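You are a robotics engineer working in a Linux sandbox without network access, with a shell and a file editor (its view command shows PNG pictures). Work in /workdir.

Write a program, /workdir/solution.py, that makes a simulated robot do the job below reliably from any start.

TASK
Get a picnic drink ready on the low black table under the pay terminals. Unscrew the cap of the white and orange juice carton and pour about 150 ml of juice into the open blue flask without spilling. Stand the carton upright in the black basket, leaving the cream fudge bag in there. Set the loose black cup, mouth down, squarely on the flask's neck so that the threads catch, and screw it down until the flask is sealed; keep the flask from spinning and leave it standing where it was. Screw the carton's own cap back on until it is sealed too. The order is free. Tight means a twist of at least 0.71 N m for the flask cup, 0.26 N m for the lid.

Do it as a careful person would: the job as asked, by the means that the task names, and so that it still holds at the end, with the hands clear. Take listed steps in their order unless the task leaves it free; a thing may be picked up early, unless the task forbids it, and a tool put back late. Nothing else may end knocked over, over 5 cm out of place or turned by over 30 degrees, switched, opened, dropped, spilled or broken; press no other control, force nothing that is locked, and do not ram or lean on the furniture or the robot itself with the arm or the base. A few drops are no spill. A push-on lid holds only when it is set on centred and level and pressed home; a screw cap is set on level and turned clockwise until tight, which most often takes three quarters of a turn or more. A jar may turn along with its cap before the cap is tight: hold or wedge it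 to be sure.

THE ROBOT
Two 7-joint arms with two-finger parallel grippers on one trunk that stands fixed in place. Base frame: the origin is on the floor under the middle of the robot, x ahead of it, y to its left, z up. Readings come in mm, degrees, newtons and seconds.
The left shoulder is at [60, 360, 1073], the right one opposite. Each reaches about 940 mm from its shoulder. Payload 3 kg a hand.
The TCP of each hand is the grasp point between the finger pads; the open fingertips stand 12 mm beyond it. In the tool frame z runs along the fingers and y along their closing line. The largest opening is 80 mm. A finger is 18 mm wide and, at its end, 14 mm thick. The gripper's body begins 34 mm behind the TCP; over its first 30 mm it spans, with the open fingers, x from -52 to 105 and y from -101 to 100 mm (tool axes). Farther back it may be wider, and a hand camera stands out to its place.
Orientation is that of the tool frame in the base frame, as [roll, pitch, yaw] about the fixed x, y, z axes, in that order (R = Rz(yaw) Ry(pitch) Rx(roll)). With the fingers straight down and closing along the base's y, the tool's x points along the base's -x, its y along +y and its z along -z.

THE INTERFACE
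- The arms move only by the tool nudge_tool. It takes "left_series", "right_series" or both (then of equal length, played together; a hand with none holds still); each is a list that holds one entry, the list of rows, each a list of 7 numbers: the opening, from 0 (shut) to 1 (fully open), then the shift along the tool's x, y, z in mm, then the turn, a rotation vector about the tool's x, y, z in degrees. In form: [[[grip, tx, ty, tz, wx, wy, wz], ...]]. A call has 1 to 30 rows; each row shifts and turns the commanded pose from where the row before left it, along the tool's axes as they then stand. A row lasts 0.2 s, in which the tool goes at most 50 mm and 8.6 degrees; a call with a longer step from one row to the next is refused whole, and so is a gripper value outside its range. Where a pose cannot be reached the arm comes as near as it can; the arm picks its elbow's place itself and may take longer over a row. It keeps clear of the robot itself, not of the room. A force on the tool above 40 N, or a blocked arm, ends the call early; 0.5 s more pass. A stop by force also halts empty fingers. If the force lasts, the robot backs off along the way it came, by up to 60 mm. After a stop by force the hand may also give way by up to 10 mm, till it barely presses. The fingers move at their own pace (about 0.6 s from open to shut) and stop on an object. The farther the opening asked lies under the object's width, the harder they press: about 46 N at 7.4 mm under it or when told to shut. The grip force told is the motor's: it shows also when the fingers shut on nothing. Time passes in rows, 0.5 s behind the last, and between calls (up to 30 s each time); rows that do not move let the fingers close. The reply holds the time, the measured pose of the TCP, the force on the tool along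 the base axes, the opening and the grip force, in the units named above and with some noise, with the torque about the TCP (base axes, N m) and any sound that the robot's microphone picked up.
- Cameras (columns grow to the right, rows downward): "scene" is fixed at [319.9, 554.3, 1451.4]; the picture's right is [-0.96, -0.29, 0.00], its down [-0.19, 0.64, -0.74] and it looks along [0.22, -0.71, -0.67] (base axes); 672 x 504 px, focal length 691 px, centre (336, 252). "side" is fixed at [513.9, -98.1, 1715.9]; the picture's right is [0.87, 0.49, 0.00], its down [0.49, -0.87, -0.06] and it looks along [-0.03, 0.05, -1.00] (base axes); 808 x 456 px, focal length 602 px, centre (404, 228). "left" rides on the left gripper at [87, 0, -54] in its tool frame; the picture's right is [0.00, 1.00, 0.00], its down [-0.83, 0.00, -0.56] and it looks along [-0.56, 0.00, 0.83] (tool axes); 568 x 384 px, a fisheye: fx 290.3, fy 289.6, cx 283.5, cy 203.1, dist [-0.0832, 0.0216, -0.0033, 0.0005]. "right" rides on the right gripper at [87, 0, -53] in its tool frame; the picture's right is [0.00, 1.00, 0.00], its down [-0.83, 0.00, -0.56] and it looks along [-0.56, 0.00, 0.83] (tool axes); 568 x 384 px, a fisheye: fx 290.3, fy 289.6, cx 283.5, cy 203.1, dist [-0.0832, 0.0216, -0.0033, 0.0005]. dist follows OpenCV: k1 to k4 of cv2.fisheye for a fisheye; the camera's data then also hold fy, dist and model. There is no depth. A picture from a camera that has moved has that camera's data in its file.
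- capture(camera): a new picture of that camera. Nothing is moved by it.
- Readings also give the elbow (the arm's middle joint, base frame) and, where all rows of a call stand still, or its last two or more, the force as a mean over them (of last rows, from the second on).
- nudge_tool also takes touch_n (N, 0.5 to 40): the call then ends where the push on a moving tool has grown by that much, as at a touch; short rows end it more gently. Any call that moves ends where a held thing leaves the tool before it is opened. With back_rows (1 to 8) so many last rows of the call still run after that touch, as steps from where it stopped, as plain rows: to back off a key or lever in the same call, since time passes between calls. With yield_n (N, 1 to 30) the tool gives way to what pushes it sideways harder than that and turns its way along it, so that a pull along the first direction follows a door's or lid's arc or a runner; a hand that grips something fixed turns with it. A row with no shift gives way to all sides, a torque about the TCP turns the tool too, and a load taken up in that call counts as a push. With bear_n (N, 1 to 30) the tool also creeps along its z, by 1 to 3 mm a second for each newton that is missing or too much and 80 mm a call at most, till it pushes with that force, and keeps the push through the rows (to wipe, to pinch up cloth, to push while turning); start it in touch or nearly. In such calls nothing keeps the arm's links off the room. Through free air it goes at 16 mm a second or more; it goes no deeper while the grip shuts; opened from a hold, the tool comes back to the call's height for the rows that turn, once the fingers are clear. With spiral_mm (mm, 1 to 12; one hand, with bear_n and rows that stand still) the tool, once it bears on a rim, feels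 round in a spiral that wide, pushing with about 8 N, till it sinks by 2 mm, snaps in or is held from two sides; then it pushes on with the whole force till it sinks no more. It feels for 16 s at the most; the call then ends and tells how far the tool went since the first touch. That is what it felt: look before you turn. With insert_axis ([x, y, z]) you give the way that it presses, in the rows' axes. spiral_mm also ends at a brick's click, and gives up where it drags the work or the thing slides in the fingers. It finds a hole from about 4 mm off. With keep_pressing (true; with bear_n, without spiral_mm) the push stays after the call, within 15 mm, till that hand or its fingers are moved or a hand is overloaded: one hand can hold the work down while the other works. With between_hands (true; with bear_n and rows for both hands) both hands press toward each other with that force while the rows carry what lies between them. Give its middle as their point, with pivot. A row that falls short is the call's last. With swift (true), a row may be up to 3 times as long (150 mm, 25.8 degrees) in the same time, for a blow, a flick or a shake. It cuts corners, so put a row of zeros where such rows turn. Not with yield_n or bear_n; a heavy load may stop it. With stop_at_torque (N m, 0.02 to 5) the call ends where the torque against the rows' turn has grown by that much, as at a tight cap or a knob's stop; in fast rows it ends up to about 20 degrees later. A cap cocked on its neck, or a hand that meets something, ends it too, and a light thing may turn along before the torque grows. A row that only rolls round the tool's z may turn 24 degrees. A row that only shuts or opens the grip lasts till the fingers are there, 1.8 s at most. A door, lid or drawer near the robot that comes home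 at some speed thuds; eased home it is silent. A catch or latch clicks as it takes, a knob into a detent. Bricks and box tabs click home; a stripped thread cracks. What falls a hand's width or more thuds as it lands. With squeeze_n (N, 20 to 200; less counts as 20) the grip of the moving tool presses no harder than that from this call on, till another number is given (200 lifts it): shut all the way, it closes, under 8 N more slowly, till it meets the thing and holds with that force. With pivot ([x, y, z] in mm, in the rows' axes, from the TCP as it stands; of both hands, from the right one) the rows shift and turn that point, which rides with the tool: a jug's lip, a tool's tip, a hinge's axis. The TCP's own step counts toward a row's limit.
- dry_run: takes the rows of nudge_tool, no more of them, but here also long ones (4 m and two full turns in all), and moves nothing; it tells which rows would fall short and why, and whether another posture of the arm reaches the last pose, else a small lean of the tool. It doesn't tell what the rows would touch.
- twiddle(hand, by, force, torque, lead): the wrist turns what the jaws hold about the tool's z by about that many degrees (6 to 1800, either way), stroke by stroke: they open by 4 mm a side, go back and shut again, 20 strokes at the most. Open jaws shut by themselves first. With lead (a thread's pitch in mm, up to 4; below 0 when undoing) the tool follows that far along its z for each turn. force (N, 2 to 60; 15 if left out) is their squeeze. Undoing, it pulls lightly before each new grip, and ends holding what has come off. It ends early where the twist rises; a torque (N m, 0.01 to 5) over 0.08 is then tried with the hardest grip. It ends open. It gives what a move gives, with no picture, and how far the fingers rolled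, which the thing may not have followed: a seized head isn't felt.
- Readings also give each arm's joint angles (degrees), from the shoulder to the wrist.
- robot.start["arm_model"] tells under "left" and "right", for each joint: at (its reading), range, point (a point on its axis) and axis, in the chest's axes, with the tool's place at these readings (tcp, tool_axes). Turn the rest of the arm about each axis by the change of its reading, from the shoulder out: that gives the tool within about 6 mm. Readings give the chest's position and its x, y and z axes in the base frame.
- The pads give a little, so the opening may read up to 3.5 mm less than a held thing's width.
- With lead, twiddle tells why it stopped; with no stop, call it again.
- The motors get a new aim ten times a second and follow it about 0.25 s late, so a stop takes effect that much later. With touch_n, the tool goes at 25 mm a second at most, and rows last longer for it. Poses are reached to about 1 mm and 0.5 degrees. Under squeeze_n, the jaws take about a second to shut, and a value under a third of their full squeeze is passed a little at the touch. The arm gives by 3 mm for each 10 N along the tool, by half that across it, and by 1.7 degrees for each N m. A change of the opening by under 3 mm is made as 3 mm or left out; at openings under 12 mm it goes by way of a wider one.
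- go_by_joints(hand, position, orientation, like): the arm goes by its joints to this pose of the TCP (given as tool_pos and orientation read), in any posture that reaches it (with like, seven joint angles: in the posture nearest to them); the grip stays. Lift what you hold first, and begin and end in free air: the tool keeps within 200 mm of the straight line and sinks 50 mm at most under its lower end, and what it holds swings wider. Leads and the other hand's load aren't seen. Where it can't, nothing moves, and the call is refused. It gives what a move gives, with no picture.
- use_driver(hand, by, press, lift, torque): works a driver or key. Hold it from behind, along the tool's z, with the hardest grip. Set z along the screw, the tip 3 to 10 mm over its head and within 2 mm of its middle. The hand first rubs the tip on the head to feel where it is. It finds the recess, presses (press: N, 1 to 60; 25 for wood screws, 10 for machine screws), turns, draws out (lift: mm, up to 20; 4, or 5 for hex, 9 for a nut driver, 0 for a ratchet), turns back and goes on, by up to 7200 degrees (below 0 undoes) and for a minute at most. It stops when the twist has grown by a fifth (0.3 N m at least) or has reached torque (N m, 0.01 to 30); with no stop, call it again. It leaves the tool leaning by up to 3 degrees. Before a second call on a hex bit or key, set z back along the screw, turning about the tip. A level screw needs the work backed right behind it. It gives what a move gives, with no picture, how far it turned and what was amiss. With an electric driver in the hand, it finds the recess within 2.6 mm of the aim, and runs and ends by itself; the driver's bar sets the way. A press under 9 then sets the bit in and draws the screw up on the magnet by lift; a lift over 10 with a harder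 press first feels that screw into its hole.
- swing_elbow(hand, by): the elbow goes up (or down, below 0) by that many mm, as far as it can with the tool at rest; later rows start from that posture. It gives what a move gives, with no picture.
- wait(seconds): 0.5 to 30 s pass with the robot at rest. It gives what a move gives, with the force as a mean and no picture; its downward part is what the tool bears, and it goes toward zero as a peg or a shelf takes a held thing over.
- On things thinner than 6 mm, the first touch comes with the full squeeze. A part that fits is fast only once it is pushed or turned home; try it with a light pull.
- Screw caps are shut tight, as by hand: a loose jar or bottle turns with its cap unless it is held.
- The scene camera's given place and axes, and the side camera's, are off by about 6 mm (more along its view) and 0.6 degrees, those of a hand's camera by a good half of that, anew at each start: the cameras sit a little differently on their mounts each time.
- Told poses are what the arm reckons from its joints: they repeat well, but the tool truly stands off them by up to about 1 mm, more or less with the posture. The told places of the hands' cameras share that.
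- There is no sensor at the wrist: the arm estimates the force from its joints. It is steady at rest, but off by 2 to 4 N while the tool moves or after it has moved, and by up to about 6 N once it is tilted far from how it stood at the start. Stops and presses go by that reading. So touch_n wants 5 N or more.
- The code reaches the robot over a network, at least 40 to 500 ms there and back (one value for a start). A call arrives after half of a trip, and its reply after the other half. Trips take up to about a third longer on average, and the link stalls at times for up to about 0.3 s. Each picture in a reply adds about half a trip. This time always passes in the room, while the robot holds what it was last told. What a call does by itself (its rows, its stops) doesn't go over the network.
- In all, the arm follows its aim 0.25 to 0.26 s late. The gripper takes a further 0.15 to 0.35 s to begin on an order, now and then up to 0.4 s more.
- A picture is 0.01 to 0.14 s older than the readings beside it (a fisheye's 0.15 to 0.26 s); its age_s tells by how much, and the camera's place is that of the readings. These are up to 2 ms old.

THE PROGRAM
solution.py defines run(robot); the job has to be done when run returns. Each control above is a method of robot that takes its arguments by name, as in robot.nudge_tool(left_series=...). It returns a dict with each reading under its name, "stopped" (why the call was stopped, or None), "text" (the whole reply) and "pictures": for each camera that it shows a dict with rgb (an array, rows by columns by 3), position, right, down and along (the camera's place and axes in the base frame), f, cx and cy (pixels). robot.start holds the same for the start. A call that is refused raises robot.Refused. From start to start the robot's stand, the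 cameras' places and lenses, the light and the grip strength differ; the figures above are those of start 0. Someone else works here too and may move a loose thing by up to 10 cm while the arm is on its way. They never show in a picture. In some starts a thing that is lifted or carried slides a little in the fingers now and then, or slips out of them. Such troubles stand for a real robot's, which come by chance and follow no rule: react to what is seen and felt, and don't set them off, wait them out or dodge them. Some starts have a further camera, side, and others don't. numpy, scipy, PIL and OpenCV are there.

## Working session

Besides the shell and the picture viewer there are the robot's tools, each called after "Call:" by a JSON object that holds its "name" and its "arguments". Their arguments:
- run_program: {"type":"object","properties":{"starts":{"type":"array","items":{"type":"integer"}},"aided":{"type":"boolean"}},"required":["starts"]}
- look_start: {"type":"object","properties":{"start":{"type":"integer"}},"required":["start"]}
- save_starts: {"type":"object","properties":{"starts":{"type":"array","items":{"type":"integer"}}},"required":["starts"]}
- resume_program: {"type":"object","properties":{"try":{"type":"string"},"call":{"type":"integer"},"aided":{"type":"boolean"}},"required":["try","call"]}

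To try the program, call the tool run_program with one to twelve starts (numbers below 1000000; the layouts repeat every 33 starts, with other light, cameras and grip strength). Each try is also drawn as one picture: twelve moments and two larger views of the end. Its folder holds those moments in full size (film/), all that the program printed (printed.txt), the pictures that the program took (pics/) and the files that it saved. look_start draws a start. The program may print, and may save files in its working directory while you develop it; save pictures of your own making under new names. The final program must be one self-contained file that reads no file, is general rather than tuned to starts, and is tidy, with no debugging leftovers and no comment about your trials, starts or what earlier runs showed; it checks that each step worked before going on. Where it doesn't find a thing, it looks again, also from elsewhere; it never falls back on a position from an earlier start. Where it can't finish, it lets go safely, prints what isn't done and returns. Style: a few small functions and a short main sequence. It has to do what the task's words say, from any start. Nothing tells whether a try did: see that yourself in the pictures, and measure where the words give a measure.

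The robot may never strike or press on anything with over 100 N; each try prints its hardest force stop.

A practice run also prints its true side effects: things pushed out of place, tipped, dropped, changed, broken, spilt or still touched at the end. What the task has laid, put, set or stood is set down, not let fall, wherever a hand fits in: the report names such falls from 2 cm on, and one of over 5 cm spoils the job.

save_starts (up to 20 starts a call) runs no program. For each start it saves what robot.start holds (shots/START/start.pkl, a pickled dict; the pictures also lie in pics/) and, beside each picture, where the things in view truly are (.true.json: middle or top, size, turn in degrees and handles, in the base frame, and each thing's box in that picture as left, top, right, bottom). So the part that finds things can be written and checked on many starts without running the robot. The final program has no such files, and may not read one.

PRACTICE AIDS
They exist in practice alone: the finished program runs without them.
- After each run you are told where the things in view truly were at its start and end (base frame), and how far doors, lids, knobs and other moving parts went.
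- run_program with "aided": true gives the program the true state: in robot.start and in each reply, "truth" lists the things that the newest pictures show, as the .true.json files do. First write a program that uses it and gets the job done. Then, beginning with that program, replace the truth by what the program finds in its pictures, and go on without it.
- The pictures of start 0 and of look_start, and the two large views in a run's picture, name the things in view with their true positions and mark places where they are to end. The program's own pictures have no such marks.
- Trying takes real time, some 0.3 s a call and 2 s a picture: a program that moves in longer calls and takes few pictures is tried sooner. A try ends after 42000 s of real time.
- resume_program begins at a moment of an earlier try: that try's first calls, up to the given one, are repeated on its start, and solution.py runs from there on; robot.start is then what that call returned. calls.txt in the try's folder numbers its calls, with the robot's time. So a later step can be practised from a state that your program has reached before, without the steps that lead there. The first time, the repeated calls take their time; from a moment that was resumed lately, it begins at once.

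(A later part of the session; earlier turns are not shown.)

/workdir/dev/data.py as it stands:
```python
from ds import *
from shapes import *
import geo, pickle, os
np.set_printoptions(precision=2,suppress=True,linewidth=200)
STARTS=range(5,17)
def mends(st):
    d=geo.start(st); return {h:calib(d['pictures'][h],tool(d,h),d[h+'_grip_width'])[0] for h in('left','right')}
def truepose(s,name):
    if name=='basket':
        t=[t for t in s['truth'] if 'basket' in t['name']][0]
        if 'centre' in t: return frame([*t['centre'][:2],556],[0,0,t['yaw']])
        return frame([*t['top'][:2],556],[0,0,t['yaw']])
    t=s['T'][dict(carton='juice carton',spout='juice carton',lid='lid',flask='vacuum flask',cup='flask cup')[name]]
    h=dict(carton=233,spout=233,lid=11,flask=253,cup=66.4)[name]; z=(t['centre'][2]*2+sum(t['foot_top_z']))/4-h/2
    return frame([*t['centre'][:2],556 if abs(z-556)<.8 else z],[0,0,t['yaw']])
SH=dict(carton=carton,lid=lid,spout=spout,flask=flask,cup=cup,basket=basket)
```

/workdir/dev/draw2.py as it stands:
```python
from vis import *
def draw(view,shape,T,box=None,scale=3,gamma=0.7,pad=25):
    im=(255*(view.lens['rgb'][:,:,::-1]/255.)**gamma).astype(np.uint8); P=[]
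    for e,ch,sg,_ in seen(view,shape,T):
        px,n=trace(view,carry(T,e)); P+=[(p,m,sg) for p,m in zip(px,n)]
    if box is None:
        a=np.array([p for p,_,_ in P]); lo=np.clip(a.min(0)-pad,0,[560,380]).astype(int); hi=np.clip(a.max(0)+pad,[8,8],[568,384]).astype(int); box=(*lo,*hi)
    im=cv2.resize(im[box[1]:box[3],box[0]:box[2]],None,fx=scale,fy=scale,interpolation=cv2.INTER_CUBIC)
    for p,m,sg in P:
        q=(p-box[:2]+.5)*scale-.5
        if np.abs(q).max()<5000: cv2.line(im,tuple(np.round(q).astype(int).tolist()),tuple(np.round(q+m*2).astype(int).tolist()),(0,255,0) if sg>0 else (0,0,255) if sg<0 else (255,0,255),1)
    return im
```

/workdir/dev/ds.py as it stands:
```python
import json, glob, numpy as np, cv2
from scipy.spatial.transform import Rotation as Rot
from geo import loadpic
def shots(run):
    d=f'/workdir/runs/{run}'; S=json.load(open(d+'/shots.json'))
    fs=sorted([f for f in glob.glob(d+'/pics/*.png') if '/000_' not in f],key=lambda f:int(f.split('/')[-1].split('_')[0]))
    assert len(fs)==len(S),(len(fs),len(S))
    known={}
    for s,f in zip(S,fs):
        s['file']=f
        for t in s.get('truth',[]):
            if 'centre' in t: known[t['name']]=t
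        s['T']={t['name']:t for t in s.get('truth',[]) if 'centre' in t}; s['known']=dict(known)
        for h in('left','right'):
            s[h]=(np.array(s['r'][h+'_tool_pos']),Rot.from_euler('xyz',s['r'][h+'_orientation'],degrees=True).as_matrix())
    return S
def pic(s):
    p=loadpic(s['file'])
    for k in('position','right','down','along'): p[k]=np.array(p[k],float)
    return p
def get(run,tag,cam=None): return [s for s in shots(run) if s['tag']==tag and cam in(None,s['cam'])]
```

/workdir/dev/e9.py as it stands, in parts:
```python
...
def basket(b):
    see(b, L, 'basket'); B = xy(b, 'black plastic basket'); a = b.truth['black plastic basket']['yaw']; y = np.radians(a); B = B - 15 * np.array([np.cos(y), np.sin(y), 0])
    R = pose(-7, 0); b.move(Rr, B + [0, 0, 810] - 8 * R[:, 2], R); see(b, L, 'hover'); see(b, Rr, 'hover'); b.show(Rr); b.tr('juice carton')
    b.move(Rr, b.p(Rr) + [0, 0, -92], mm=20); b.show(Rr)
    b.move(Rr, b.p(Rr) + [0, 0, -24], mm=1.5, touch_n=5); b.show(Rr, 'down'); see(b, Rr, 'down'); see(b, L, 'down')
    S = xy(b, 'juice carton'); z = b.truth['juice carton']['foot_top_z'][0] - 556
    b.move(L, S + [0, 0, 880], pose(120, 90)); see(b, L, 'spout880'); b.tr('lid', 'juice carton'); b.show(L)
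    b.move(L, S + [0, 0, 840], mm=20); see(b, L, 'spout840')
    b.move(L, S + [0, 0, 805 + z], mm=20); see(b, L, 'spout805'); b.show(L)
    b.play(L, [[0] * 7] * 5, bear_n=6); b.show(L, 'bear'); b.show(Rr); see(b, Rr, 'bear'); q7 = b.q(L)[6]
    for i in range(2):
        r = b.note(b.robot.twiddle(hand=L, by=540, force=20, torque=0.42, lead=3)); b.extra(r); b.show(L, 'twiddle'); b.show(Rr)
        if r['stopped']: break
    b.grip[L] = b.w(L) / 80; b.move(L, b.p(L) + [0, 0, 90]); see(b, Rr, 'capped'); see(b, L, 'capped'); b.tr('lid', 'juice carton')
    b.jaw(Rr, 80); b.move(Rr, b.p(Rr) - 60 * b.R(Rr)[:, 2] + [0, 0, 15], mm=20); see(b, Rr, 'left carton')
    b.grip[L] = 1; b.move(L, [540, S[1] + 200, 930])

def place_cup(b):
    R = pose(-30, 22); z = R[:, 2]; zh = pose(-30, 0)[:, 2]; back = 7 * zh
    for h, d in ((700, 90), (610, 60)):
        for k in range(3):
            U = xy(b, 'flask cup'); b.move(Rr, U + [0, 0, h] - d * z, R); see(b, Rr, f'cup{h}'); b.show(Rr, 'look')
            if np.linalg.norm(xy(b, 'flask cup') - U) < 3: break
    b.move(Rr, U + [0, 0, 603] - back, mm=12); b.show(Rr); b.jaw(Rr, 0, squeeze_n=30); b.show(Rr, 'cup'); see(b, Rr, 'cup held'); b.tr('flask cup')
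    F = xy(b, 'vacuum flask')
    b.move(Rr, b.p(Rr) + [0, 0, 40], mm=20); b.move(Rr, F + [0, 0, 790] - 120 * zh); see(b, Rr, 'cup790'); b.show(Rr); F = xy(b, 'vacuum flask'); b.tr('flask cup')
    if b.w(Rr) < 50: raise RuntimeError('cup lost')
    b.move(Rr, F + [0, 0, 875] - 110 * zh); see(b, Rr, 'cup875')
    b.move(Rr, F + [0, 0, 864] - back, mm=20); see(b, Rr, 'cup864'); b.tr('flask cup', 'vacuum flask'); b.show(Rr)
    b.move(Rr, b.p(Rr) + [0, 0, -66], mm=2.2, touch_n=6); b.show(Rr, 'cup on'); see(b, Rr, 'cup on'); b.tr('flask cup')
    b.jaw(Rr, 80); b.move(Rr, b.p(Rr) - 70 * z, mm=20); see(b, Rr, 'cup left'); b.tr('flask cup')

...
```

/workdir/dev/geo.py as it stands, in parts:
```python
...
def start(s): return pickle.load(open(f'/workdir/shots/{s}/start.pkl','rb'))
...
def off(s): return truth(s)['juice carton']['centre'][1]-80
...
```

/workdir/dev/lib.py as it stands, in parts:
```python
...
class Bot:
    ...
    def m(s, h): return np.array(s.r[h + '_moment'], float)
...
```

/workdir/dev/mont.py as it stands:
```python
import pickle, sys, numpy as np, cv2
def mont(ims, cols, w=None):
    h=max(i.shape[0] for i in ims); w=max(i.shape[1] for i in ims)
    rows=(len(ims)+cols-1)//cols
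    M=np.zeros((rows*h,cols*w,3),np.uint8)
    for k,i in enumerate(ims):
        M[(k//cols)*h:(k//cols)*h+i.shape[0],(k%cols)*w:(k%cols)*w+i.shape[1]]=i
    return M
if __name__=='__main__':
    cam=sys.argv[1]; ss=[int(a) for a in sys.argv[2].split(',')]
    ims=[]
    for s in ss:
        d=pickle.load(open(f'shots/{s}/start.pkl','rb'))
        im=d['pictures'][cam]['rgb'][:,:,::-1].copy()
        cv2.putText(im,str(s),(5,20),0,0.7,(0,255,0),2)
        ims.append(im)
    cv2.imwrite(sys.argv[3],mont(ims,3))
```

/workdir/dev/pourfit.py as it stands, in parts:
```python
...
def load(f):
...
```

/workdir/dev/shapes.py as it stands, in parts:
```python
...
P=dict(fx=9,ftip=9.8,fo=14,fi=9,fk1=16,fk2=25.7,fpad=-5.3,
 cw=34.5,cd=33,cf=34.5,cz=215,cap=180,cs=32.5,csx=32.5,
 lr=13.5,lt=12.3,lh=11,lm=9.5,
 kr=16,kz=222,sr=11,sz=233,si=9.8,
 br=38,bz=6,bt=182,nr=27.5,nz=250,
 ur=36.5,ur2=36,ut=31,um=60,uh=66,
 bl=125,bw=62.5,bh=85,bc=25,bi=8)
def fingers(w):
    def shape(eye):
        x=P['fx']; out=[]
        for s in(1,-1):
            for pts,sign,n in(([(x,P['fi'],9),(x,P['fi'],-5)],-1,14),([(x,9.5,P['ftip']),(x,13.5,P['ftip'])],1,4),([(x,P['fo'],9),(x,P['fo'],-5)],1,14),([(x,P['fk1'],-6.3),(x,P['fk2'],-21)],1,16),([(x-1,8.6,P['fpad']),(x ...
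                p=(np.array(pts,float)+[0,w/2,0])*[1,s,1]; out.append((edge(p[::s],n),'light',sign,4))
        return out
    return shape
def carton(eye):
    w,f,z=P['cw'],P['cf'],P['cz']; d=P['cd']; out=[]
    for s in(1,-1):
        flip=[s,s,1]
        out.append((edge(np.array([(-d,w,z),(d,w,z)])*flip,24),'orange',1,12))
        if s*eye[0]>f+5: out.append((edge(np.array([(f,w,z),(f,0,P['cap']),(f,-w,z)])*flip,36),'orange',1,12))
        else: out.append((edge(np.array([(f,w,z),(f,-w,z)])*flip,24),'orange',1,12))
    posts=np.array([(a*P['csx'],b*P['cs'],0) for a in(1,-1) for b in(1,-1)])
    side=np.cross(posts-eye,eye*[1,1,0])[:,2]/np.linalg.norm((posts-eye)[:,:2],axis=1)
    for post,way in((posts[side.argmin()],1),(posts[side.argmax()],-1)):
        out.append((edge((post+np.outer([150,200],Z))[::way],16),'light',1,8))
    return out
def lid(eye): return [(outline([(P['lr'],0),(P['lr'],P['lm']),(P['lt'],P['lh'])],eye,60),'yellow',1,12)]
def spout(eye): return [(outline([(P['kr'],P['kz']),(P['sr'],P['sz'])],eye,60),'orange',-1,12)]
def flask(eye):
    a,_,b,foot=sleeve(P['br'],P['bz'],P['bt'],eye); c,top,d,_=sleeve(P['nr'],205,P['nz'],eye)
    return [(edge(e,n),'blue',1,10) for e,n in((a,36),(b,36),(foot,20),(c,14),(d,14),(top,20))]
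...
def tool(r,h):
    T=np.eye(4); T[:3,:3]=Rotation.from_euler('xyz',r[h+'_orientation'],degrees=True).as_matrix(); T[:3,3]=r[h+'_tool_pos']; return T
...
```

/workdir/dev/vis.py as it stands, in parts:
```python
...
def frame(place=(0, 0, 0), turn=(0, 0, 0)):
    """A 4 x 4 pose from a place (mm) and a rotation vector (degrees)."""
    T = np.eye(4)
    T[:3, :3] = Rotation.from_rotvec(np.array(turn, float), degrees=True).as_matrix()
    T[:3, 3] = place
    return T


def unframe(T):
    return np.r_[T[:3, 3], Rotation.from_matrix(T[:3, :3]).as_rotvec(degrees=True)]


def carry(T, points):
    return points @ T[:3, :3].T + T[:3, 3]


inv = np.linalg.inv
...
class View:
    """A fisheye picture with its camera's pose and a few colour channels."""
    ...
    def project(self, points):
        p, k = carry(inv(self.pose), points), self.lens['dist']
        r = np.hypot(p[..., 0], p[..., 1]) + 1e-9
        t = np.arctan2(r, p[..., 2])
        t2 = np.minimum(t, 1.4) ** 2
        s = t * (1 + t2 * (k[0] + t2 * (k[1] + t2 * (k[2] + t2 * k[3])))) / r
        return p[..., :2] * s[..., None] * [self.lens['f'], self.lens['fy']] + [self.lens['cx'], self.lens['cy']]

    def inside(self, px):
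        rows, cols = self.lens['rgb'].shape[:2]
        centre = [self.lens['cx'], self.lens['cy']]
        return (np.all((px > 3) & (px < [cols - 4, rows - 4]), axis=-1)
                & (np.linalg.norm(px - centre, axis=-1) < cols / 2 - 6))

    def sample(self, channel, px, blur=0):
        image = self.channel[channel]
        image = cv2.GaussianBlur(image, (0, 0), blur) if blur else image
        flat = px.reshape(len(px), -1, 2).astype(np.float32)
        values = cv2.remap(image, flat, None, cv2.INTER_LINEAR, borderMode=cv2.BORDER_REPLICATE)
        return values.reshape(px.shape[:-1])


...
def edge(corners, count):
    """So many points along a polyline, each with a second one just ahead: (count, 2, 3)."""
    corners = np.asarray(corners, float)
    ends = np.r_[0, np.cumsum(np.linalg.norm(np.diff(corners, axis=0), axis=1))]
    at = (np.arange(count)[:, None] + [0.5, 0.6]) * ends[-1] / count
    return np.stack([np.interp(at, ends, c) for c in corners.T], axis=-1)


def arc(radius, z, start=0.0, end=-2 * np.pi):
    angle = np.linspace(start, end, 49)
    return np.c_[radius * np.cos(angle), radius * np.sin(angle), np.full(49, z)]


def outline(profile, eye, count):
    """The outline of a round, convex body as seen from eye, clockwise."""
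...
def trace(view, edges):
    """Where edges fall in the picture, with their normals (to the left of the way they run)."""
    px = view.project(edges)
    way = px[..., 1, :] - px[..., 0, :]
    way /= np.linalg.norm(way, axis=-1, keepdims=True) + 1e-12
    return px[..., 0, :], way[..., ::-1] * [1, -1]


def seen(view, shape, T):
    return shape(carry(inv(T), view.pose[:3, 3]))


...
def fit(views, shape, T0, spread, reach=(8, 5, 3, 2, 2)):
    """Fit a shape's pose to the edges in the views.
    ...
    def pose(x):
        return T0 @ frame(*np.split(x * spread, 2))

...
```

View /workdir/dev/m1.png

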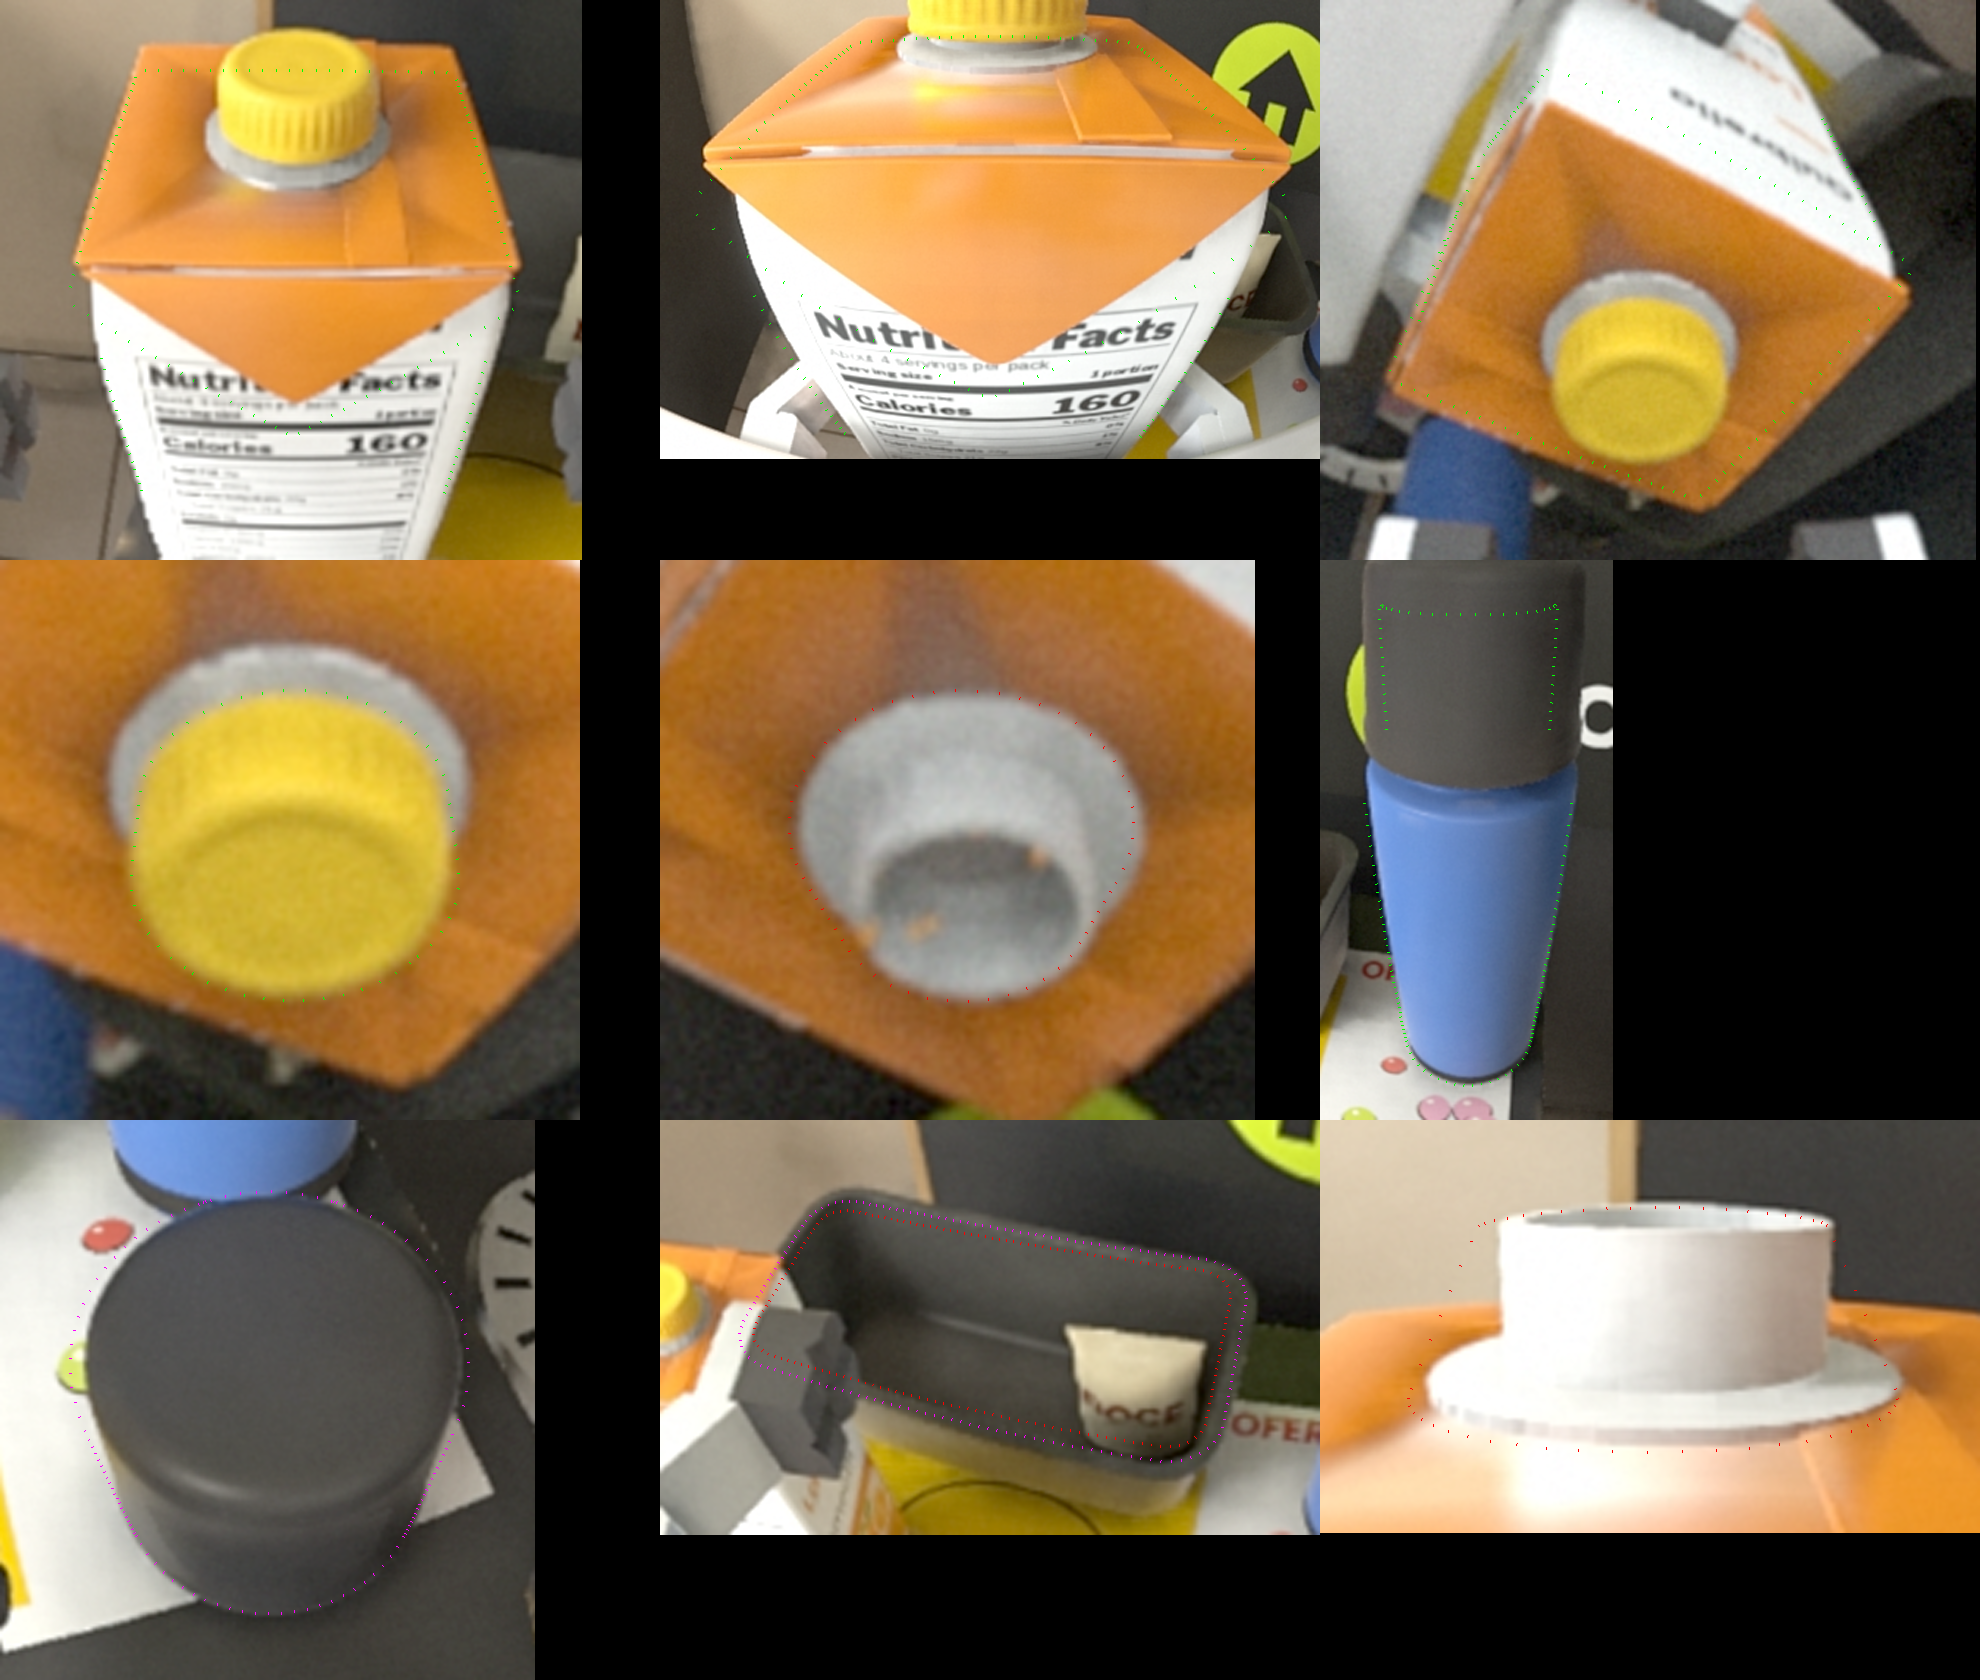

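```bash
cd /workdir/dev; python - <<'E'
s=open('shapes.py').read()
s=s.replace("def spout(eye): return [(outline([(P['kr'],P['kz']),(P['sr'],P['sz'])],eye,60),'orange',-1,12)]",
"""def spout(eye):
    a=np.arctan2(eye[1],eye[0])
    return [(edge(arc(P['kr'],P['kz'],a+1.9,a-1.9),40),'orange',-1,12),(edge(arc(P['sr'],P['sz'],a+np.pi+1,a+np.pi-1),16),'orange',-1,12),(edge(arc(P['si'],P['sz']),36),'light',-1,4)]""")
s=s.replace("cz=215,cap=180","cz=220.5,cap=188").replace("cw=34.5,cd=33,cf=34.5","cw=34,cd=33,cf=34").replace("bz=6","bz=10").replace("bl=125,bw=62.5","bl=129,bw=68").replace("ur=36.5,ur2=36","ur=36,ur2=35.3").replace("br=38","br=37.3")
open('shapes.py','w').write(s)
E
cat > bundle.py <<'E'
from data import *
import sys,time
OBS=[('survey','left','carton flask cup'),('survey','right','carton flask cup basket'),('level','right','flask basket'),('carton850','right','carton lid flask'),('carton765','right','carton lid'),('around','right','carton'),('held','right','carton'),
('lid870','left','carton lid'),('lid830','left','carton lid'),('spout0','left','carton spout lid'),('park','left','lid basket'),('spout880','left','carton spout lid flask'),('spout840','left','carton spout lid'),('left carton','right','carton lid'),('cup700','right','cup'),('cup610','right','cup'),('cup held','right','cup'),('cup790','right','flask cup'),('cup left','right','cup'),('body740','right','cup'),('near','left','cup'),('hover','left','basket'),('basket','left','basket'),('flask0','right','carton')]
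obs=[];M={}
for st in STARTS:
    d=geo.start(st); m=mends(st); S=shots(f'011_start{st}')
    for h in m:
        M[st,h]=m[h]; obs.append(dict(st=st,cam=h,name='fingers',tag='start',p=d['pictures'][h],shape=fingers(d[h+'_grip_width']),T=tool(d,h),sp=[.1,.1,.1,.05,.05,.05],x=np.zeros(6)))
    for tag,cam,names in OBS:
        g=[s for s in S if s['tag']==tag and s['cam']==cam]
        if not g or (st in(9,10) and g[0]['r']['time_s']>100 and tag not in('hover','basket')): continue
        p=pic(g[0])
        for n in names.split():
            try: T=truepose(g[0],n)
            except (KeyError,IndexError): continue
            obs.append(dict(st=st,cam=cam,name=n,tag=tag,p=p,shape=SH[n],T=T,sp=[1,1,1,.3,.3,1.5] if n=='basket' else [.7,.7,.6,.3,.3,.5],x=np.zeros(6)))
KEYS=dict(fingers='fx ftip fo fi fk1 fk2 fpad',carton='cw cf cz cap cs csx',lid='lr lt lh lm',spout='kr kz sr sz si',flask='br bz nr nz',cup='ur ur2 ut um uh',basket='bl bw bh bc bi')
names=[k for v in KEYS.values() for k in v.split()]; cams=list(M); P0=dict(P)
def match(v,o,T,span):
    out=[]; along=np.arange(-span-1,span+1.1,.5)
    for e,ch,sign,faint in seen(v,o['shape'],T):
        px,n=trace(v,carry(T,e)); val=v.sample(ch,px[:,None]+n[:,None]*along[:,None]); st=val[:,:-2]-val[:,2:]; st=np.maximum(sign*st if sign else abs(st),0)
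        peak=(st[:,1:-1]>=st[:,:-2])&(st[:,1:-1]>=st[:,2:]); merit=peak*np.sqrt(st[:,1:-1])/(1+(along[2:-2]/span)**2); best=merit.argmax(1)
        a,b,c=(st[np.arange(len(best)),best+i] for i in range(3)); off=along[2:-2][best]+.25*np.clip((a-c)/np.minimum(a-2*b+c,-1e-6),-1,1)
        out.append((px+n*off[:,None],n,(merit.max(1)>0)*b**2/(b**2+faint**2)*v.inside(px)))
    return [np.concatenate(a) for a in zip(*out)]
N=len(names)+6*len(cams)
for span_ in(8,6,4,3,3,2,2):
    H=np.zeros((N,N)); g=np.zeros(N); back=[]
    for o in obs:
        v=View(o['p'],M[o['st'],o['cam']]); sp=np.array(o['sp']); pose=lambda x:o['T']@frame(*np.split(x*sp,2)); T=pose(o['x']); sp_=min(span_,3) if o['name']=='fingers' else span_
        q,n,w=match(v,o,T,sp_); eye=carry(inv(T),v.pose[:3,3]); pts=lambda:np.concatenate([e[:,0] for e,*_ in o['shape'](eye)]); E=pts()
        res=lambda E,T:((v.project(carry(T,E))-q)*n).sum(1); r=res(E,T); Jx=np.stack([(res(E,pose(o['x']+1e-3*d))-r)/1e-3 for d in np.eye(6)],1)
        idx=[];J=[]
        for k in KEYS[o['name']].split():
            P[k]+=.01; E2=pts(); P[k]-=.01; j=(res(E2,T)-r)/.01; J.append(np.where(np.abs(E2-E).max(1)<.1,j,0)); idx.append(names.index(k))
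        base=v.pose.copy()
        for i,d in enumerate(np.eye(6)):
            v.pose=base@frame(*np.split(d*1e-3,2)); J.append((res(E,T)-r)/1e-3); idx.append(len(names)+6*cams.index((o['st'],o['cam']))+i)
        J=np.stack(J,1); w=w/(1+(r/(sp_/1.6))**2)**2/3
        A=Jx.T*w@Jx+np.eye(6); B=Jx.T*w@J; a=Jx.T*w@r+o['x']; Ai=inv(A)
        H[np.ix_(idx,idx)]+=J.T*w@J-B.T@Ai@B; g[idx]+=J.T*w@r-B.T@Ai@a; back.append((o,idx,Ai,B,a)); o['rms']=np.sqrt((w*r*r).sum()/(w.sum()+1e-9)); o['w']=w.mean()*3
    for i,k in enumerate(names): H[i,i]+=1/3**2; g[i]+=(P[k]-P0[k])/3**2
    for j,c in enumerate(cams):
        s=1/np.array([3,3,3,.35,.35,.35])**2; i=len(names)+6*j; H[i:i+6,i:i+6]+=np.diag(s); g[i:i+6]+=s*unframe(M[c])
    d=-np.linalg.solve(H,g)
    for i,k in enumerate(names): P[k]+=d[i]
    for j,c in enumerate(cams): M[c]=M[c]@frame(*np.split(d[len(names)+6*j:][:6],2))
    for o,idx,Ai,B,a in back: o['x']=o['x']-Ai@(a+B@d[idx])
    print(span_,', '.join(f'{k}={P[k]:.2f}' for k in names),flush=True)
for key in dict.fromkeys((o['tag'],o['cam'],o['name']) for o in obs):
    O=[o for o in obs if (o['tag'],o['cam'],o['name'])==key]; X_=np.array([np.r_[o['T'][:3,:3]@(o['x']*o['sp'])[:3],(o['x']*o['sp'])[3:]] for o in O])
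    print(key,len(O),'w %.2f rms %.2f'%(np.mean([o['w'] for o in O]),np.mean([o['rms'] for o in O])),X_.mean(0),X_.std(0))
pickle.dump((dict(P),M),open('bundle.pkl','wb'))
U=np.array([unframe(M[c]) for c in cams]); print(U[0::2].mean(0),U[1::2].mean(0),U.std(0))
D=np.array([unframe(inv(M[st,h])@mends(st)[h]) for st,h in cams]); print('finger-only error',D[0::2].mean(0),D[1::2].mean(0),D.std(0))
E
time python bundle.py
```

```text
8 fx=8.37, ftip=10.16, fo=14.67, fi=9.20, fk1=16.57, fk2=26.40, fpad=-5.08, cw=32.53, cf=34.45, cz=221.11, cap=188.09, cs=33.54, csx=31.92, lr=13.20, lt=11.92, lh=11.09, lm=8.84, kr=15.92, kz=222.78, sr=10.77, sz=233.28, si=9.01, br=37.62, bz=12.69, nr=27.06, nz=255.46, ur=37.08, ur2=34.41, ut=30.58, um=60.09, uh=65.43, bl=127.96, bw=67.21, bh=84.08, bc=29.72, bi=6.69
6 fx=8.17, ftip=10.34, fo=14.72, fi=9.19, fk1=16.71, fk2=26.57, fpad=-4.86, cw=32.38, cf=34.61, cz=221.05, cap=187.95, cs=34.58, csx=31.45, lr=13.21, lt=11.85, lh=10.95, lm=8.13, kr=15.90, kz=223.01, sr=10.93, sz=233.21, si=8.91, br=37.64, bz=13.11, nr=27.01, nz=255.82, ur=37.25, ur2=34.08, ut=30.15, um=60.00, uh=65.23, bl=127.74, bw=67.04, bh=84.00, bc=31.05, bi=6.70
4 fx=8.18, ftip=10.37, fo=14.69, fi=9.16, fk1=16.72, fk2=26.57, fpad=-4.77, cw=32.34, cf=34.69, cz=221.07, cap=187.99, cs=35.01, csx=31.21, lr=13.23, lt=11.84, lh=10.85, lm=7.80, kr=15.89, kz=223.07, sr=10.91, sz=233.28, si=8.91, br=37.65, bz=13.22, nr=27.03, nz=255.83, ur=37.23, ur2=34.00, ut=29.95, um=59.96, uh=65.19, bl=128.35, bw=67.37, bh=83.87, bc=31.54, bi=7.58
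3 fx=8.11, ftip=10.46, fo=14.76, fi=9.22, fk1=16.83, fk2=26.70, fpad=-4.77, cw=32.31, cf=34.73, cz=221.13, cap=188.10, cs=35.18, csx=31.09, lr=13.25, lt=11.84, lh=10.83, lm=7.71, kr=15.90, kz=223.06, sr=10.90, sz=233.28, si=8.92, br=37.67, bz=13.20, nr=27.07, nz=255.78, ur=37.21, ur2=33.96, ut=29.84, um=60.03, uh=65.21, bl=129.25, bw=67.79, bh=83.59, bc=31.73, bi=8.51
3 fx=8.16, ftip=10.43, fo=14.74, fi=9.21, fk1=16.80, fk2=26.67, fpad=-4.77, cw=32.29, cf=34.75, cz=221.17, cap=188.15, cs=35.30, csx=31.01, lr=13.25, lt=11.84, lh=10.82, lm=7.71, kr=15.90, kz=223.05, sr=10.91, sz=233.29, si=8.92, br=37.68, bz=13.21, nr=27.07, nz=255.77, ur=37.20, ur2=33.93, ut=29.79, um=60.11, uh=65.24, bl=129.90, bw=68.02, bh=83.40, bc=31.90, bi=9.08
2 fx=8.29, ftip=10.36, fo=14.71, fi=9.18, fk1=16.73, fk2=26.59, fpad=-4.81, cw=32.26, cf=34.75, cz=221.27, cap=188.29, cs=35.38, csx=30.92, lr=13.26, lt=11.84, lh=10.83, lm=7.74, kr=15.91, kz=222.98, sr=10.91, sz=233.25, si=8.93, br=37.70, bz=13.13, nr=27.12, nz=255.71, ur=37.18, ur2=33.93, ut=29.86, um=60.21, uh=65.29, bl=130.30, bw=68.10, bh=83.37, bc=31.83, bi=9.34
2 fx=8.29, ftip=10.38, fo=14.73, fi=9.19, fk1=16.75, fk2=26.62, fpad=-4.81, cw=32.25, cf=34.75, cz=221.29, cap=188.33, cs=35.44, csx=30.85, lr=13.26, lt=11.84, lh=10.83, lm=7.76, kr=15.92, kz=222.98, sr=10.90, sz=233.26, si=8.94, br=37.71, bz=13.10, nr=27.14, nz=255.67, ur=37.18, ur2=33.91, ut=29.87, um=60.23, uh=65.28, bl=130.54, bw=68.14, bh=83.39, bc=31.82, bi=9.46
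('start', 'left', 'fingers') 12 w 0.83 rms 0.29 [-0.01  0.01  0.01  0.   -0.   -0.  ] [0.03 0.05 0.04 0.   0.   0.01]
('start', 'right', 'fingers') 12 w 0.80 rms 0.33 [ 0.01  0.01 -0.01 -0.01 -0.    0.01] [0.04 0.06 0.03 0.01 0.   0.01]
('survey', 'left', 'carton') 12 w 0.46 rms 0.40 [-0.08 -0.01 -0.01  0.06  0.02  0.04] [0.09 0.1  0.09 0.07 0.06 0.02]
('survey', 'left', 'flask') 12 w 0.59 rms 0.36 [ 0.21  0.01  0.    0.05 -0.07  0.  ] [0.11 0.13 0.09 0.04 0.06 0.  ]
('survey', 'left', 'cup') 8 w 0.64 rms 0.51 [-0.37 -0.42  0.1  -0.04  0.05  0.  ] [0.21 0.15 0.12 0.02 0.02 0.01]
('survey', 'right', 'carton') 12 w 0.48 rms 0.39 [-0.03 -0.01  0.02 -0.08  0.02  0.  ] [0.17 0.14 0.17 0.1  0.1  0.03]
('survey', 'right', 'flask') 12 w 0.56 rms 0.35 [-0.04 -0.18  0.03  0.03  0.03 -0.  ] [0.16 0.39 0.1  0.07 0.06 0.  ]
('survey', 'right', 'cup') 8 w 0.66 rms 0.51 [-0.13 -0.28 -0.23 -0.06  0.05  0.  ] [0.28 0.32 0.08 0.02 0.02 0.  ]
('survey', 'right', 'basket') 12 w 0.58 rms 0.46 [-0.2   0.16 -0.08  0.03  0.05 -3.18] [0.44 0.45 0.41 0.07 0.08 0.21]
('level', 'right', 'flask') 12 w 0.51 rms 0.39 [-0.21  0.    0.06  0.03  0.02 -0.  ] [0.14 0.41 0.1  0.08 0.05 0.  ]
('level', 'right', 'basket') 12 w 0.60 rms 0.42 [-0.3   0.03 -0.08  0.11  0.   -3.33] [0.51 0.56 0.41 0.06 0.06 0.09]
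('carton850', 'right', 'carton') 12 w 0.38 rms 0.62 [-0.07 -0.    0.14 -0.02 -0.04 -0.01] [0.16 0.1  0.12 0.07 0.1  0.02]
('carton850', 'right', 'lid') 12 w 0.66 rms 0.29 [-0.    0.15 -0.04  0.   -0.    0.  ] [0.36 0.31 0.24 0.   0.01 0.  ]
('carton850', 'right', 'flask') 12 w 0.52 rms 0.34 [ 0.12  0.02 -0.07  0.   -0.   -0.  ] [0.37 0.23 0.16 0.09 0.13 0.  ]
('carton765', 'right', 'carton') 12 w 0.40 rms 0.44 [-0.16  0.01  0.91  0.    0.08  0.02] [0.1  0.17 0.23 0.1  0.07 0.04]
('carton765', 'right', 'lid') 12 w 0.68 rms 0.29 [-0.18  0.17 -0.18 -0.   -0.01  0.  ] [0.25 0.53 0.35 0.01 0.01 0.  ]
('around', 'right', 'carton') 12 w 0.42 rms 0.32 [ 0.07 -0.09 -0.07  0.05 -0.05 -0.05] [0.16 0.19 0.33 0.06 0.06 0.03]
('held', 'right', 'carton') 12 w 0.41 rms 0.40 [ 0.39 -0.22 -0.49  0.04 -0.15 -0.02] [0.12 0.28 0.23 0.04 0.05 0.04]
('lid870', 'left', 'carton') 12 w 0.39 rms 0.41 [ 0.   -0.07 -0.09 -0.15  0.01  0.08] [0.15 0.17 0.17 0.11 0.11 0.05]
('lid870', 'left', 'lid') 12 w 0.70 rms 0.25 [-0.03 -0.31  0.04 -0.01 -0.    0.  ] [0.49 0.44 0.21 0.01 0.01 0.  ]
('lid830', 'left', 'carton') 12 w 0.44 rms 0.36 [-0.07 -0.05 -0.34 -0.12  0.03  0.04] [0.17 0.16 0.26 0.11 0.11 0.06]
('lid830', 'left', 'lid') 12 w 0.64 rms 0.30 [-0.21 -0.16 -0.15 -0.02 -0.01  0.  ] [0.47 0.36 0.27 0.01 0.01 0.  ]
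('spout0', 'left', 'carton') 12 w 0.37 rms 0.43 [-0.06  0.06 -0.18 -0.05  0.05  0.03] [0.16 0.13 0.12 0.07 0.1  0.06]
('spout0', 'left', 'spout') 12 w 0.53 rms 0.32 [-0.1   0.08 -0.05  0.05  0.07  0.  ] [0.14 0.1  0.05 0.07 0.1  0.  ]
('spout0', 'left', 'lid') 12 w 0.55 rms 0.32 [-0.08  0.1   0.14 -0.02 -0.01 -0.  ] [0.28 0.29 0.2  0.01 0.01 0.  ]
('park', 'left', 'lid') 12 w 0.12 rms 0.81 [-0.09 -0.31  0.04  0.   -0.   -0.  ] [0.14 0.17 0.07 0.   0.   0.  ]
('park', 'left', 'basket') 12 w 0.40 rms 0.54 [ 0.17  0.33 -0.19 -0.01  0.05 -2.53] [0.31 0.37 0.33 0.06 0.08 0.72]
('spout880', 'left', 'carton') 10 w 0.42 rms 0.41 [ 0.22 -0.08  0.09 -0.1  -0.11  0.03] [0.37 0.25 0.32 0.22 0.22 0.09]
('spout880', 'left', 'spout') 10 w 0.46 rms 0.36 [ 0.13 -0.03  0.05 -0.01 -0.09  0.  ] [0.35 0.24 0.1  0.2  0.24 0.  ]
('spout880', 'left', 'lid') 10 w 0.39 rms 0.38 [ 0.01 -0.07  0.21 -0.   -0.   -0.  ] [0.41 0.33 0.23 0.02 0.01 0.  ]
('spout880', 'left', 'flask') 10 w 0.30 rms 0.50 [-0.1  -0.12  0.02 -0.07  0.01 -0.  ] [0.33 0.13 0.11 0.08 0.09 0.  ]
('spout840', 'left', 'carton') 10 w 0.43 rms 0.38 [ 0.17 -0.05 -0.01 -0.08 -0.13 -0.05] [0.24 0.15 0.26 0.15 0.14 0.13]
('spout840', 'left', 'spout') 10 w 0.41 rms 0.40 [ 0.12  0.05  0.02  0.04 -0.07 -0.  ] [0.23 0.13 0.11 0.11 0.15 0.  ]
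('spout840', 'left', 'lid') 10 w 0.36 rms 0.35 [ 0.07  0.01  0.1   0.   -0.    0.  ] [0.42 0.37 0.25 0.01 0.01 0.  ]
('left carton', 'right', 'carton') 10 w 0.49 rms 0.31 [ 0.02 -0.06  0.2   0.   -0.07 -0.04] [0.15 0.26 0.35 0.11 0.07 0.11]
('left carton', 'right', 'lid') 10 w 0.75 rms 0.27 [-0.18  0.03 -0.34 -0.01 -0.01  0.  ] [0.1  0.59 0.3  0.02 0.03 0.  ]
('cup700', 'right', 'cup') 10 w 0.69 rms 0.42 [-0.28 -0.35 -0.22 -0.06  0.05 -0.  ] [0.6  0.43 0.16 0.04 0.05 0.01]
('cup610', 'right', 'cup') 10 w 0.68 rms 0.45 [-0.14  0.16 -0.04 -0.08  0.01 -0.  ] [0.25 0.66 0.17 0.05 0.02 0.02]
('cup held', 'right', 'cup') 10 w 0.64 rms 0.42 [-0.16 -0.09 -0.16 -0.    0.02  0.01] [0.36 0.19 0.15 0.04 0.07 0.01]
('cup790', 'right', 'flask') 10 w 0.25 rms 0.40 [-0.18  0.15 -0.01  0.04  0.13 -0.  ] [0.06 0.2  0.1  0.08 0.03 0.  ]
('cup790', 'right', 'cup') 10 w 0.54 rms 0.56 [ 0.3   0.04  0.29  0.01 -0.04 -0.  ] [0.23 0.31 0.19 0.05 0.08 0.01]
('cup left', 'right', 'cup') 10 w 0.50 rms 0.64 [-0.29  0.26  0.39  0.03  0.02 -0.  ] [0.38 0.45 0.31 0.06 0.06 0.03]
('body740', 'right', 'cup') 10 w 0.62 rms 0.50 [0.02 0.24 0.2  0.05 0.   0.01] [0.3  0.79 0.42 0.07 0.06 0.01]
('near', 'left', 'cup') 10 w 0.49 rms 0.61 [ 0.06 -0.34  0.24 -0.04 -0.   -0.  ] [0.7  0.8  0.51 0.06 0.1  0.01]
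('hover', 'left', 'basket') 12 w 0.39 rms 0.46 [ 0.45 -0.01  0.33 -0.04  0.07 -2.67] [0.19 0.21 0.15 0.03 0.05 0.19]
('basket', 'left', 'basket') 12 w 0.48 rms 0.48 [ 0.3  -0.03  0.   -0.09  0.1  -2.98] [0.19 0.23 0.23 0.03 0.05 0.18]
('flask0', 'right', 'carton') 12 w 0.41 rms 0.43 [ 0.45 -0.1  -0.14 -0.04 -0.15 -0.  ] [0.23 0.28 0.27 0.08 0.13 0.08]
[ 1.99 -0.11  1.98  0.    0.14 -0.13] [-0.92  0.47 -2.13 -0.23  0.12 -0.04] [2.89 1.95 4.61 0.22 0.2  0.18]
finger-only error [ 0.34  0.01  0.06 -0.   -0.15  0.08] [ 0.2   0.31 -0.24  0.21 -0.14 -0.03] [0.43 0.3  0.23 0.2  0.18 0.1 ]
real	0m42.855s
user	0m39.760s
sys	0m2.980s
```

```bash
cd /workdir/dev; python - <<'E'
import pickle,re
P,M=pickle.load(open('bundle.pkl','rb'))
P.update(cw2=33.8,cz2=219.5,cf2=34.7,cf3=35,cz3=221,ur3=35.5,uz3=45,rr=24.5,rz=253)
s=open('shapes.py').read()
a=s.index('P=dict('); b=s.index('def fingers')
s=s[:a]+'P=dict('+','.join(f'{k}={v:.2f}' for k,v in P.items())+')\n'+s[b:]
s=s.replace("[(f,w,z),(f,0,P['cap']),(f,-w,z)]","[(P['cf2'],P['cw2'],P['cz2']),(P['cf3'],0,P['cap']),(P['cf2'],-P['cw2'],P['cz2'])]").replace("[(f,w,z),(f,-w,z)]","[(f,w,P['cz3']),(f,-w,P['cz3'])]")
open('shapes.py','w').write(s)
s=open('bundle.py').read()
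s=s.replace("carton='cw cf cz cap cs csx'","carton='cw cf cz cap cs csx cw2 cz2 cf2 cf3 cz3'").replace("for span_ in(8,6,4,3,3,2,2)","for span_ in(5,4,3,3,2,2,2)").replace("('park','left','lid basket')","('park','left','basket')").replace("sp=[1,1,1,.3,.3,1.5]","sp=[1.5,1.5,1,.3,.3,5]")
open('bundle.py','w').write(s)
E
python bundle.py | grep -v "^[345] " | grep "^2\|carton'\|finger-only" | cut -c1-900 | tail -19
python - <<'E'
from data import *
from draw2 import draw
from mont import mont
P.update(pickle.load(open('bundle.pkl','rb'))[0])
st=8; M=mends(st); S=shots(f'011_start{st}'); ims=[]
for tag,cam,name in[('carton765','right','carton'),('held','right','carton'),('lid830','left','carton'),('cup held','right','cup'),('cup790','right','flask'),('body740','right','cup'),('cup610','right','cup'),('level','right','basket'),('near','left','cup')]:
    s=[s for s in S if s['tag']==tag and s['cam']==cam][0]; v=View(pic(s),M[cam]); T,q=fit([v],SH[name],truepose(s,name),[1,1,1,.3,.3,3]); im=draw(v,SH[name],T,scale=3); k=min(660/im.shape[1],560/im.shape[0])
    ims.append(draw(v,SH[name],T,scale=3*k)); print(tag,name,q)
cv2.imwrite('m1.png',mont(ims,3))
E
```

```text
2 fx=8.04, ftip=10.68, fo=14.72, fi=9.19, fk1=16.96, fk2=26.81, fpad=-4.50, cw=32.39, cf=35.07, cz=220.84, cap=188.88, cs=35.73, csx=30.51, cw2=31.62, cz2=221.65, cf2=34.89, cf3=34.66, cz3=220.84, lr=13.24, lt=11.84, lh=10.76, lm=7.71, kr=15.86, kz=223.12, sr=10.88, sz=233.35, si=8.91, br=37.67, bz=13.27, nr=27.09, nz=255.55, ur=37.22, ur2=33.73, ut=29.69, um=60.30, uh=65.03, bl=130.45, bw=68.21, bh=83.21, bc=32.42, bi=9.61
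2 fx=8.06, ftip=10.67, fo=14.75, fi=9.21, fk1=16.97, fk2=26.82, fpad=-4.54, cw=32.39, cf=35.08, cz=220.89, cap=188.86, cs=35.79, csx=30.48, cw2=31.60, cz2=221.65, cf2=34.89, cf3=34.65, cz3=220.90, lr=13.24, lt=11.85, lh=10.77, lm=7.75, kr=15.87, kz=223.11, sr=10.88, sz=233.35, si=8.91, br=37.69, bz=13.24, nr=27.10, nz=255.53, ur=37.22, ur2=33.73, ut=29.72, um=60.34, uh=65.06, bl=130.58, bw=68.22, bh=83.28, bc=32.27, bi=9.62
2 fx=8.05, ftip=10.70, fo=14.76, fi=9.22, fk1=16.99, fk2=26.84, fpad=-4.53, cw=32.39, cf=35.09, cz=220.89, cap=188.84, cs=35.82, csx=30.44, cw2=31.61, cz2=221.66, cf2=34.87, cf3=34.63, cz3=220.91, lr=13.23, lt=11.85, lh=10.77, lm=7.77, kr=15.87, kz=223.10, sr=10.87, sz=233.36, si=8.92, br=37.69, bz=13.23, nr=27.11, nz=255.51, ur=37.21, ur2=33.70, ut=29.73, um=60.38, uh=65.06, bl=130.65, bw=68.21, bh=83.34, bc=32.14, bi=9.62
('survey', 'left', 'carton') 12 w 0.49 rms 0.33 [-0.12  0.01 -0.    0.06  0.07  0.01] [0.08 0.09 0.09 0.07 0.06 0.02]
('survey', 'right', 'carton') 12 w 0.48 rms 0.39 [ 0.   -0.04  0.02 -0.1   0.02  0.06] [0.18 0.13 0.17 0.1  0.11 0.02]
('carton850', 'right', 'carton') 12 w 0.42 rms 0.54 [-0.1  -0.02  0.19 -0.02  0.01  0.01] [0.16 0.09 0.14 0.07 0.1  0.02]
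('carton765', 'right', 'carton') 12 w 0.40 rms 0.46 [-0.22 -0.01  0.7  -0.01  0.12 -0.  ] [0.11 0.13 0.21 0.1  0.09 0.04]
('around', 'right', 'carton') 12 w 0.43 rms 0.32 [-0.11 -0.09  0.12  0.03  0.02 -0.05] [0.13 0.2  0.41 0.05 0.05 0.07]
('held', 'right', 'carton') 12 w 0.41 rms 0.39 [ 0.21 -0.22 -0.36  0.02 -0.08 -0.03] [0.12 0.3  0.23 0.09 0.05 0.07]
('lid870', 'left', 'carton') 12 w 0.39 rms 0.40 [ 0.02 -0.14 -0.2  -0.21  0.    0.06] [0.15 0.16 0.17 0.1  0.1  0.06]
('lid830', 'left', 'carton') 12 w 0.44 rms 0.35 [-0.07 -0.14 -0.42 -0.2   0.02  0.05] [0.16 0.16 0.29 0.1  0.1  0.07]
('spout0', 'left', 'carton') 12 w 0.37 rms 0.41 [-0.04 -0.03 -0.25 -0.12  0.04  0.02] [0.15 0.13 0.12 0.07 0.1  0.07]
('spout880', 'left', 'carton') 10 w 0.42 rms 0.41 [ 0.21 -0.15  0.04 -0.16 -0.12  0.01] [0.36 0.25 0.31 0.22 0.22 0.1 ]
('spout840', 'left', 'carton') 10 w 0.44 rms 0.36 [ 0.15 -0.11 -0.02 -0.14 -0.12 -0.04] [0.23 0.16 0.26 0.14 0.14 0.14]
('left carton', 'right', 'carton') 10 w 0.48 rms 0.31 [-0.23 -0.04  0.24 -0.    0.14 -0.06] [0.16 0.26 0.36 0.12 0.07 0.1 ]
('left carton', 'right', 'lid') 10 w 0.74 rms 0.27 [-0.21  0.01 -0.5  -0.01 -0.02  0.  ] [0.1  0.59 0.31 0.03 0.03 0.  ]
('flask0', 'right', 'carton') 12 w 0.40 rms 0.41 [ 0.3  -0.09 -0.02 -0.06 -0.07 -0.01] [0.19 0.28 0.26 0.09 0.13 0.09]
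finger-only error [ 0.28  0.05  0.08  0.04 -0.14  0.03] [ 0.23  0.33 -0.31  0.22 -0.16 -0.05] [0.42 0.3  0.27 0.19 0.18 0.09]
carton765 carton 0.6142857142857143
held carton 0.6428571428571429
lid830 carton 0.7
cup held cup 0.8723404255319149
cup790 flask 0.3
body740 cup 0.775
cup610 cup 0.8833333333333333
level basket 0.728125
near cup 0.625
```

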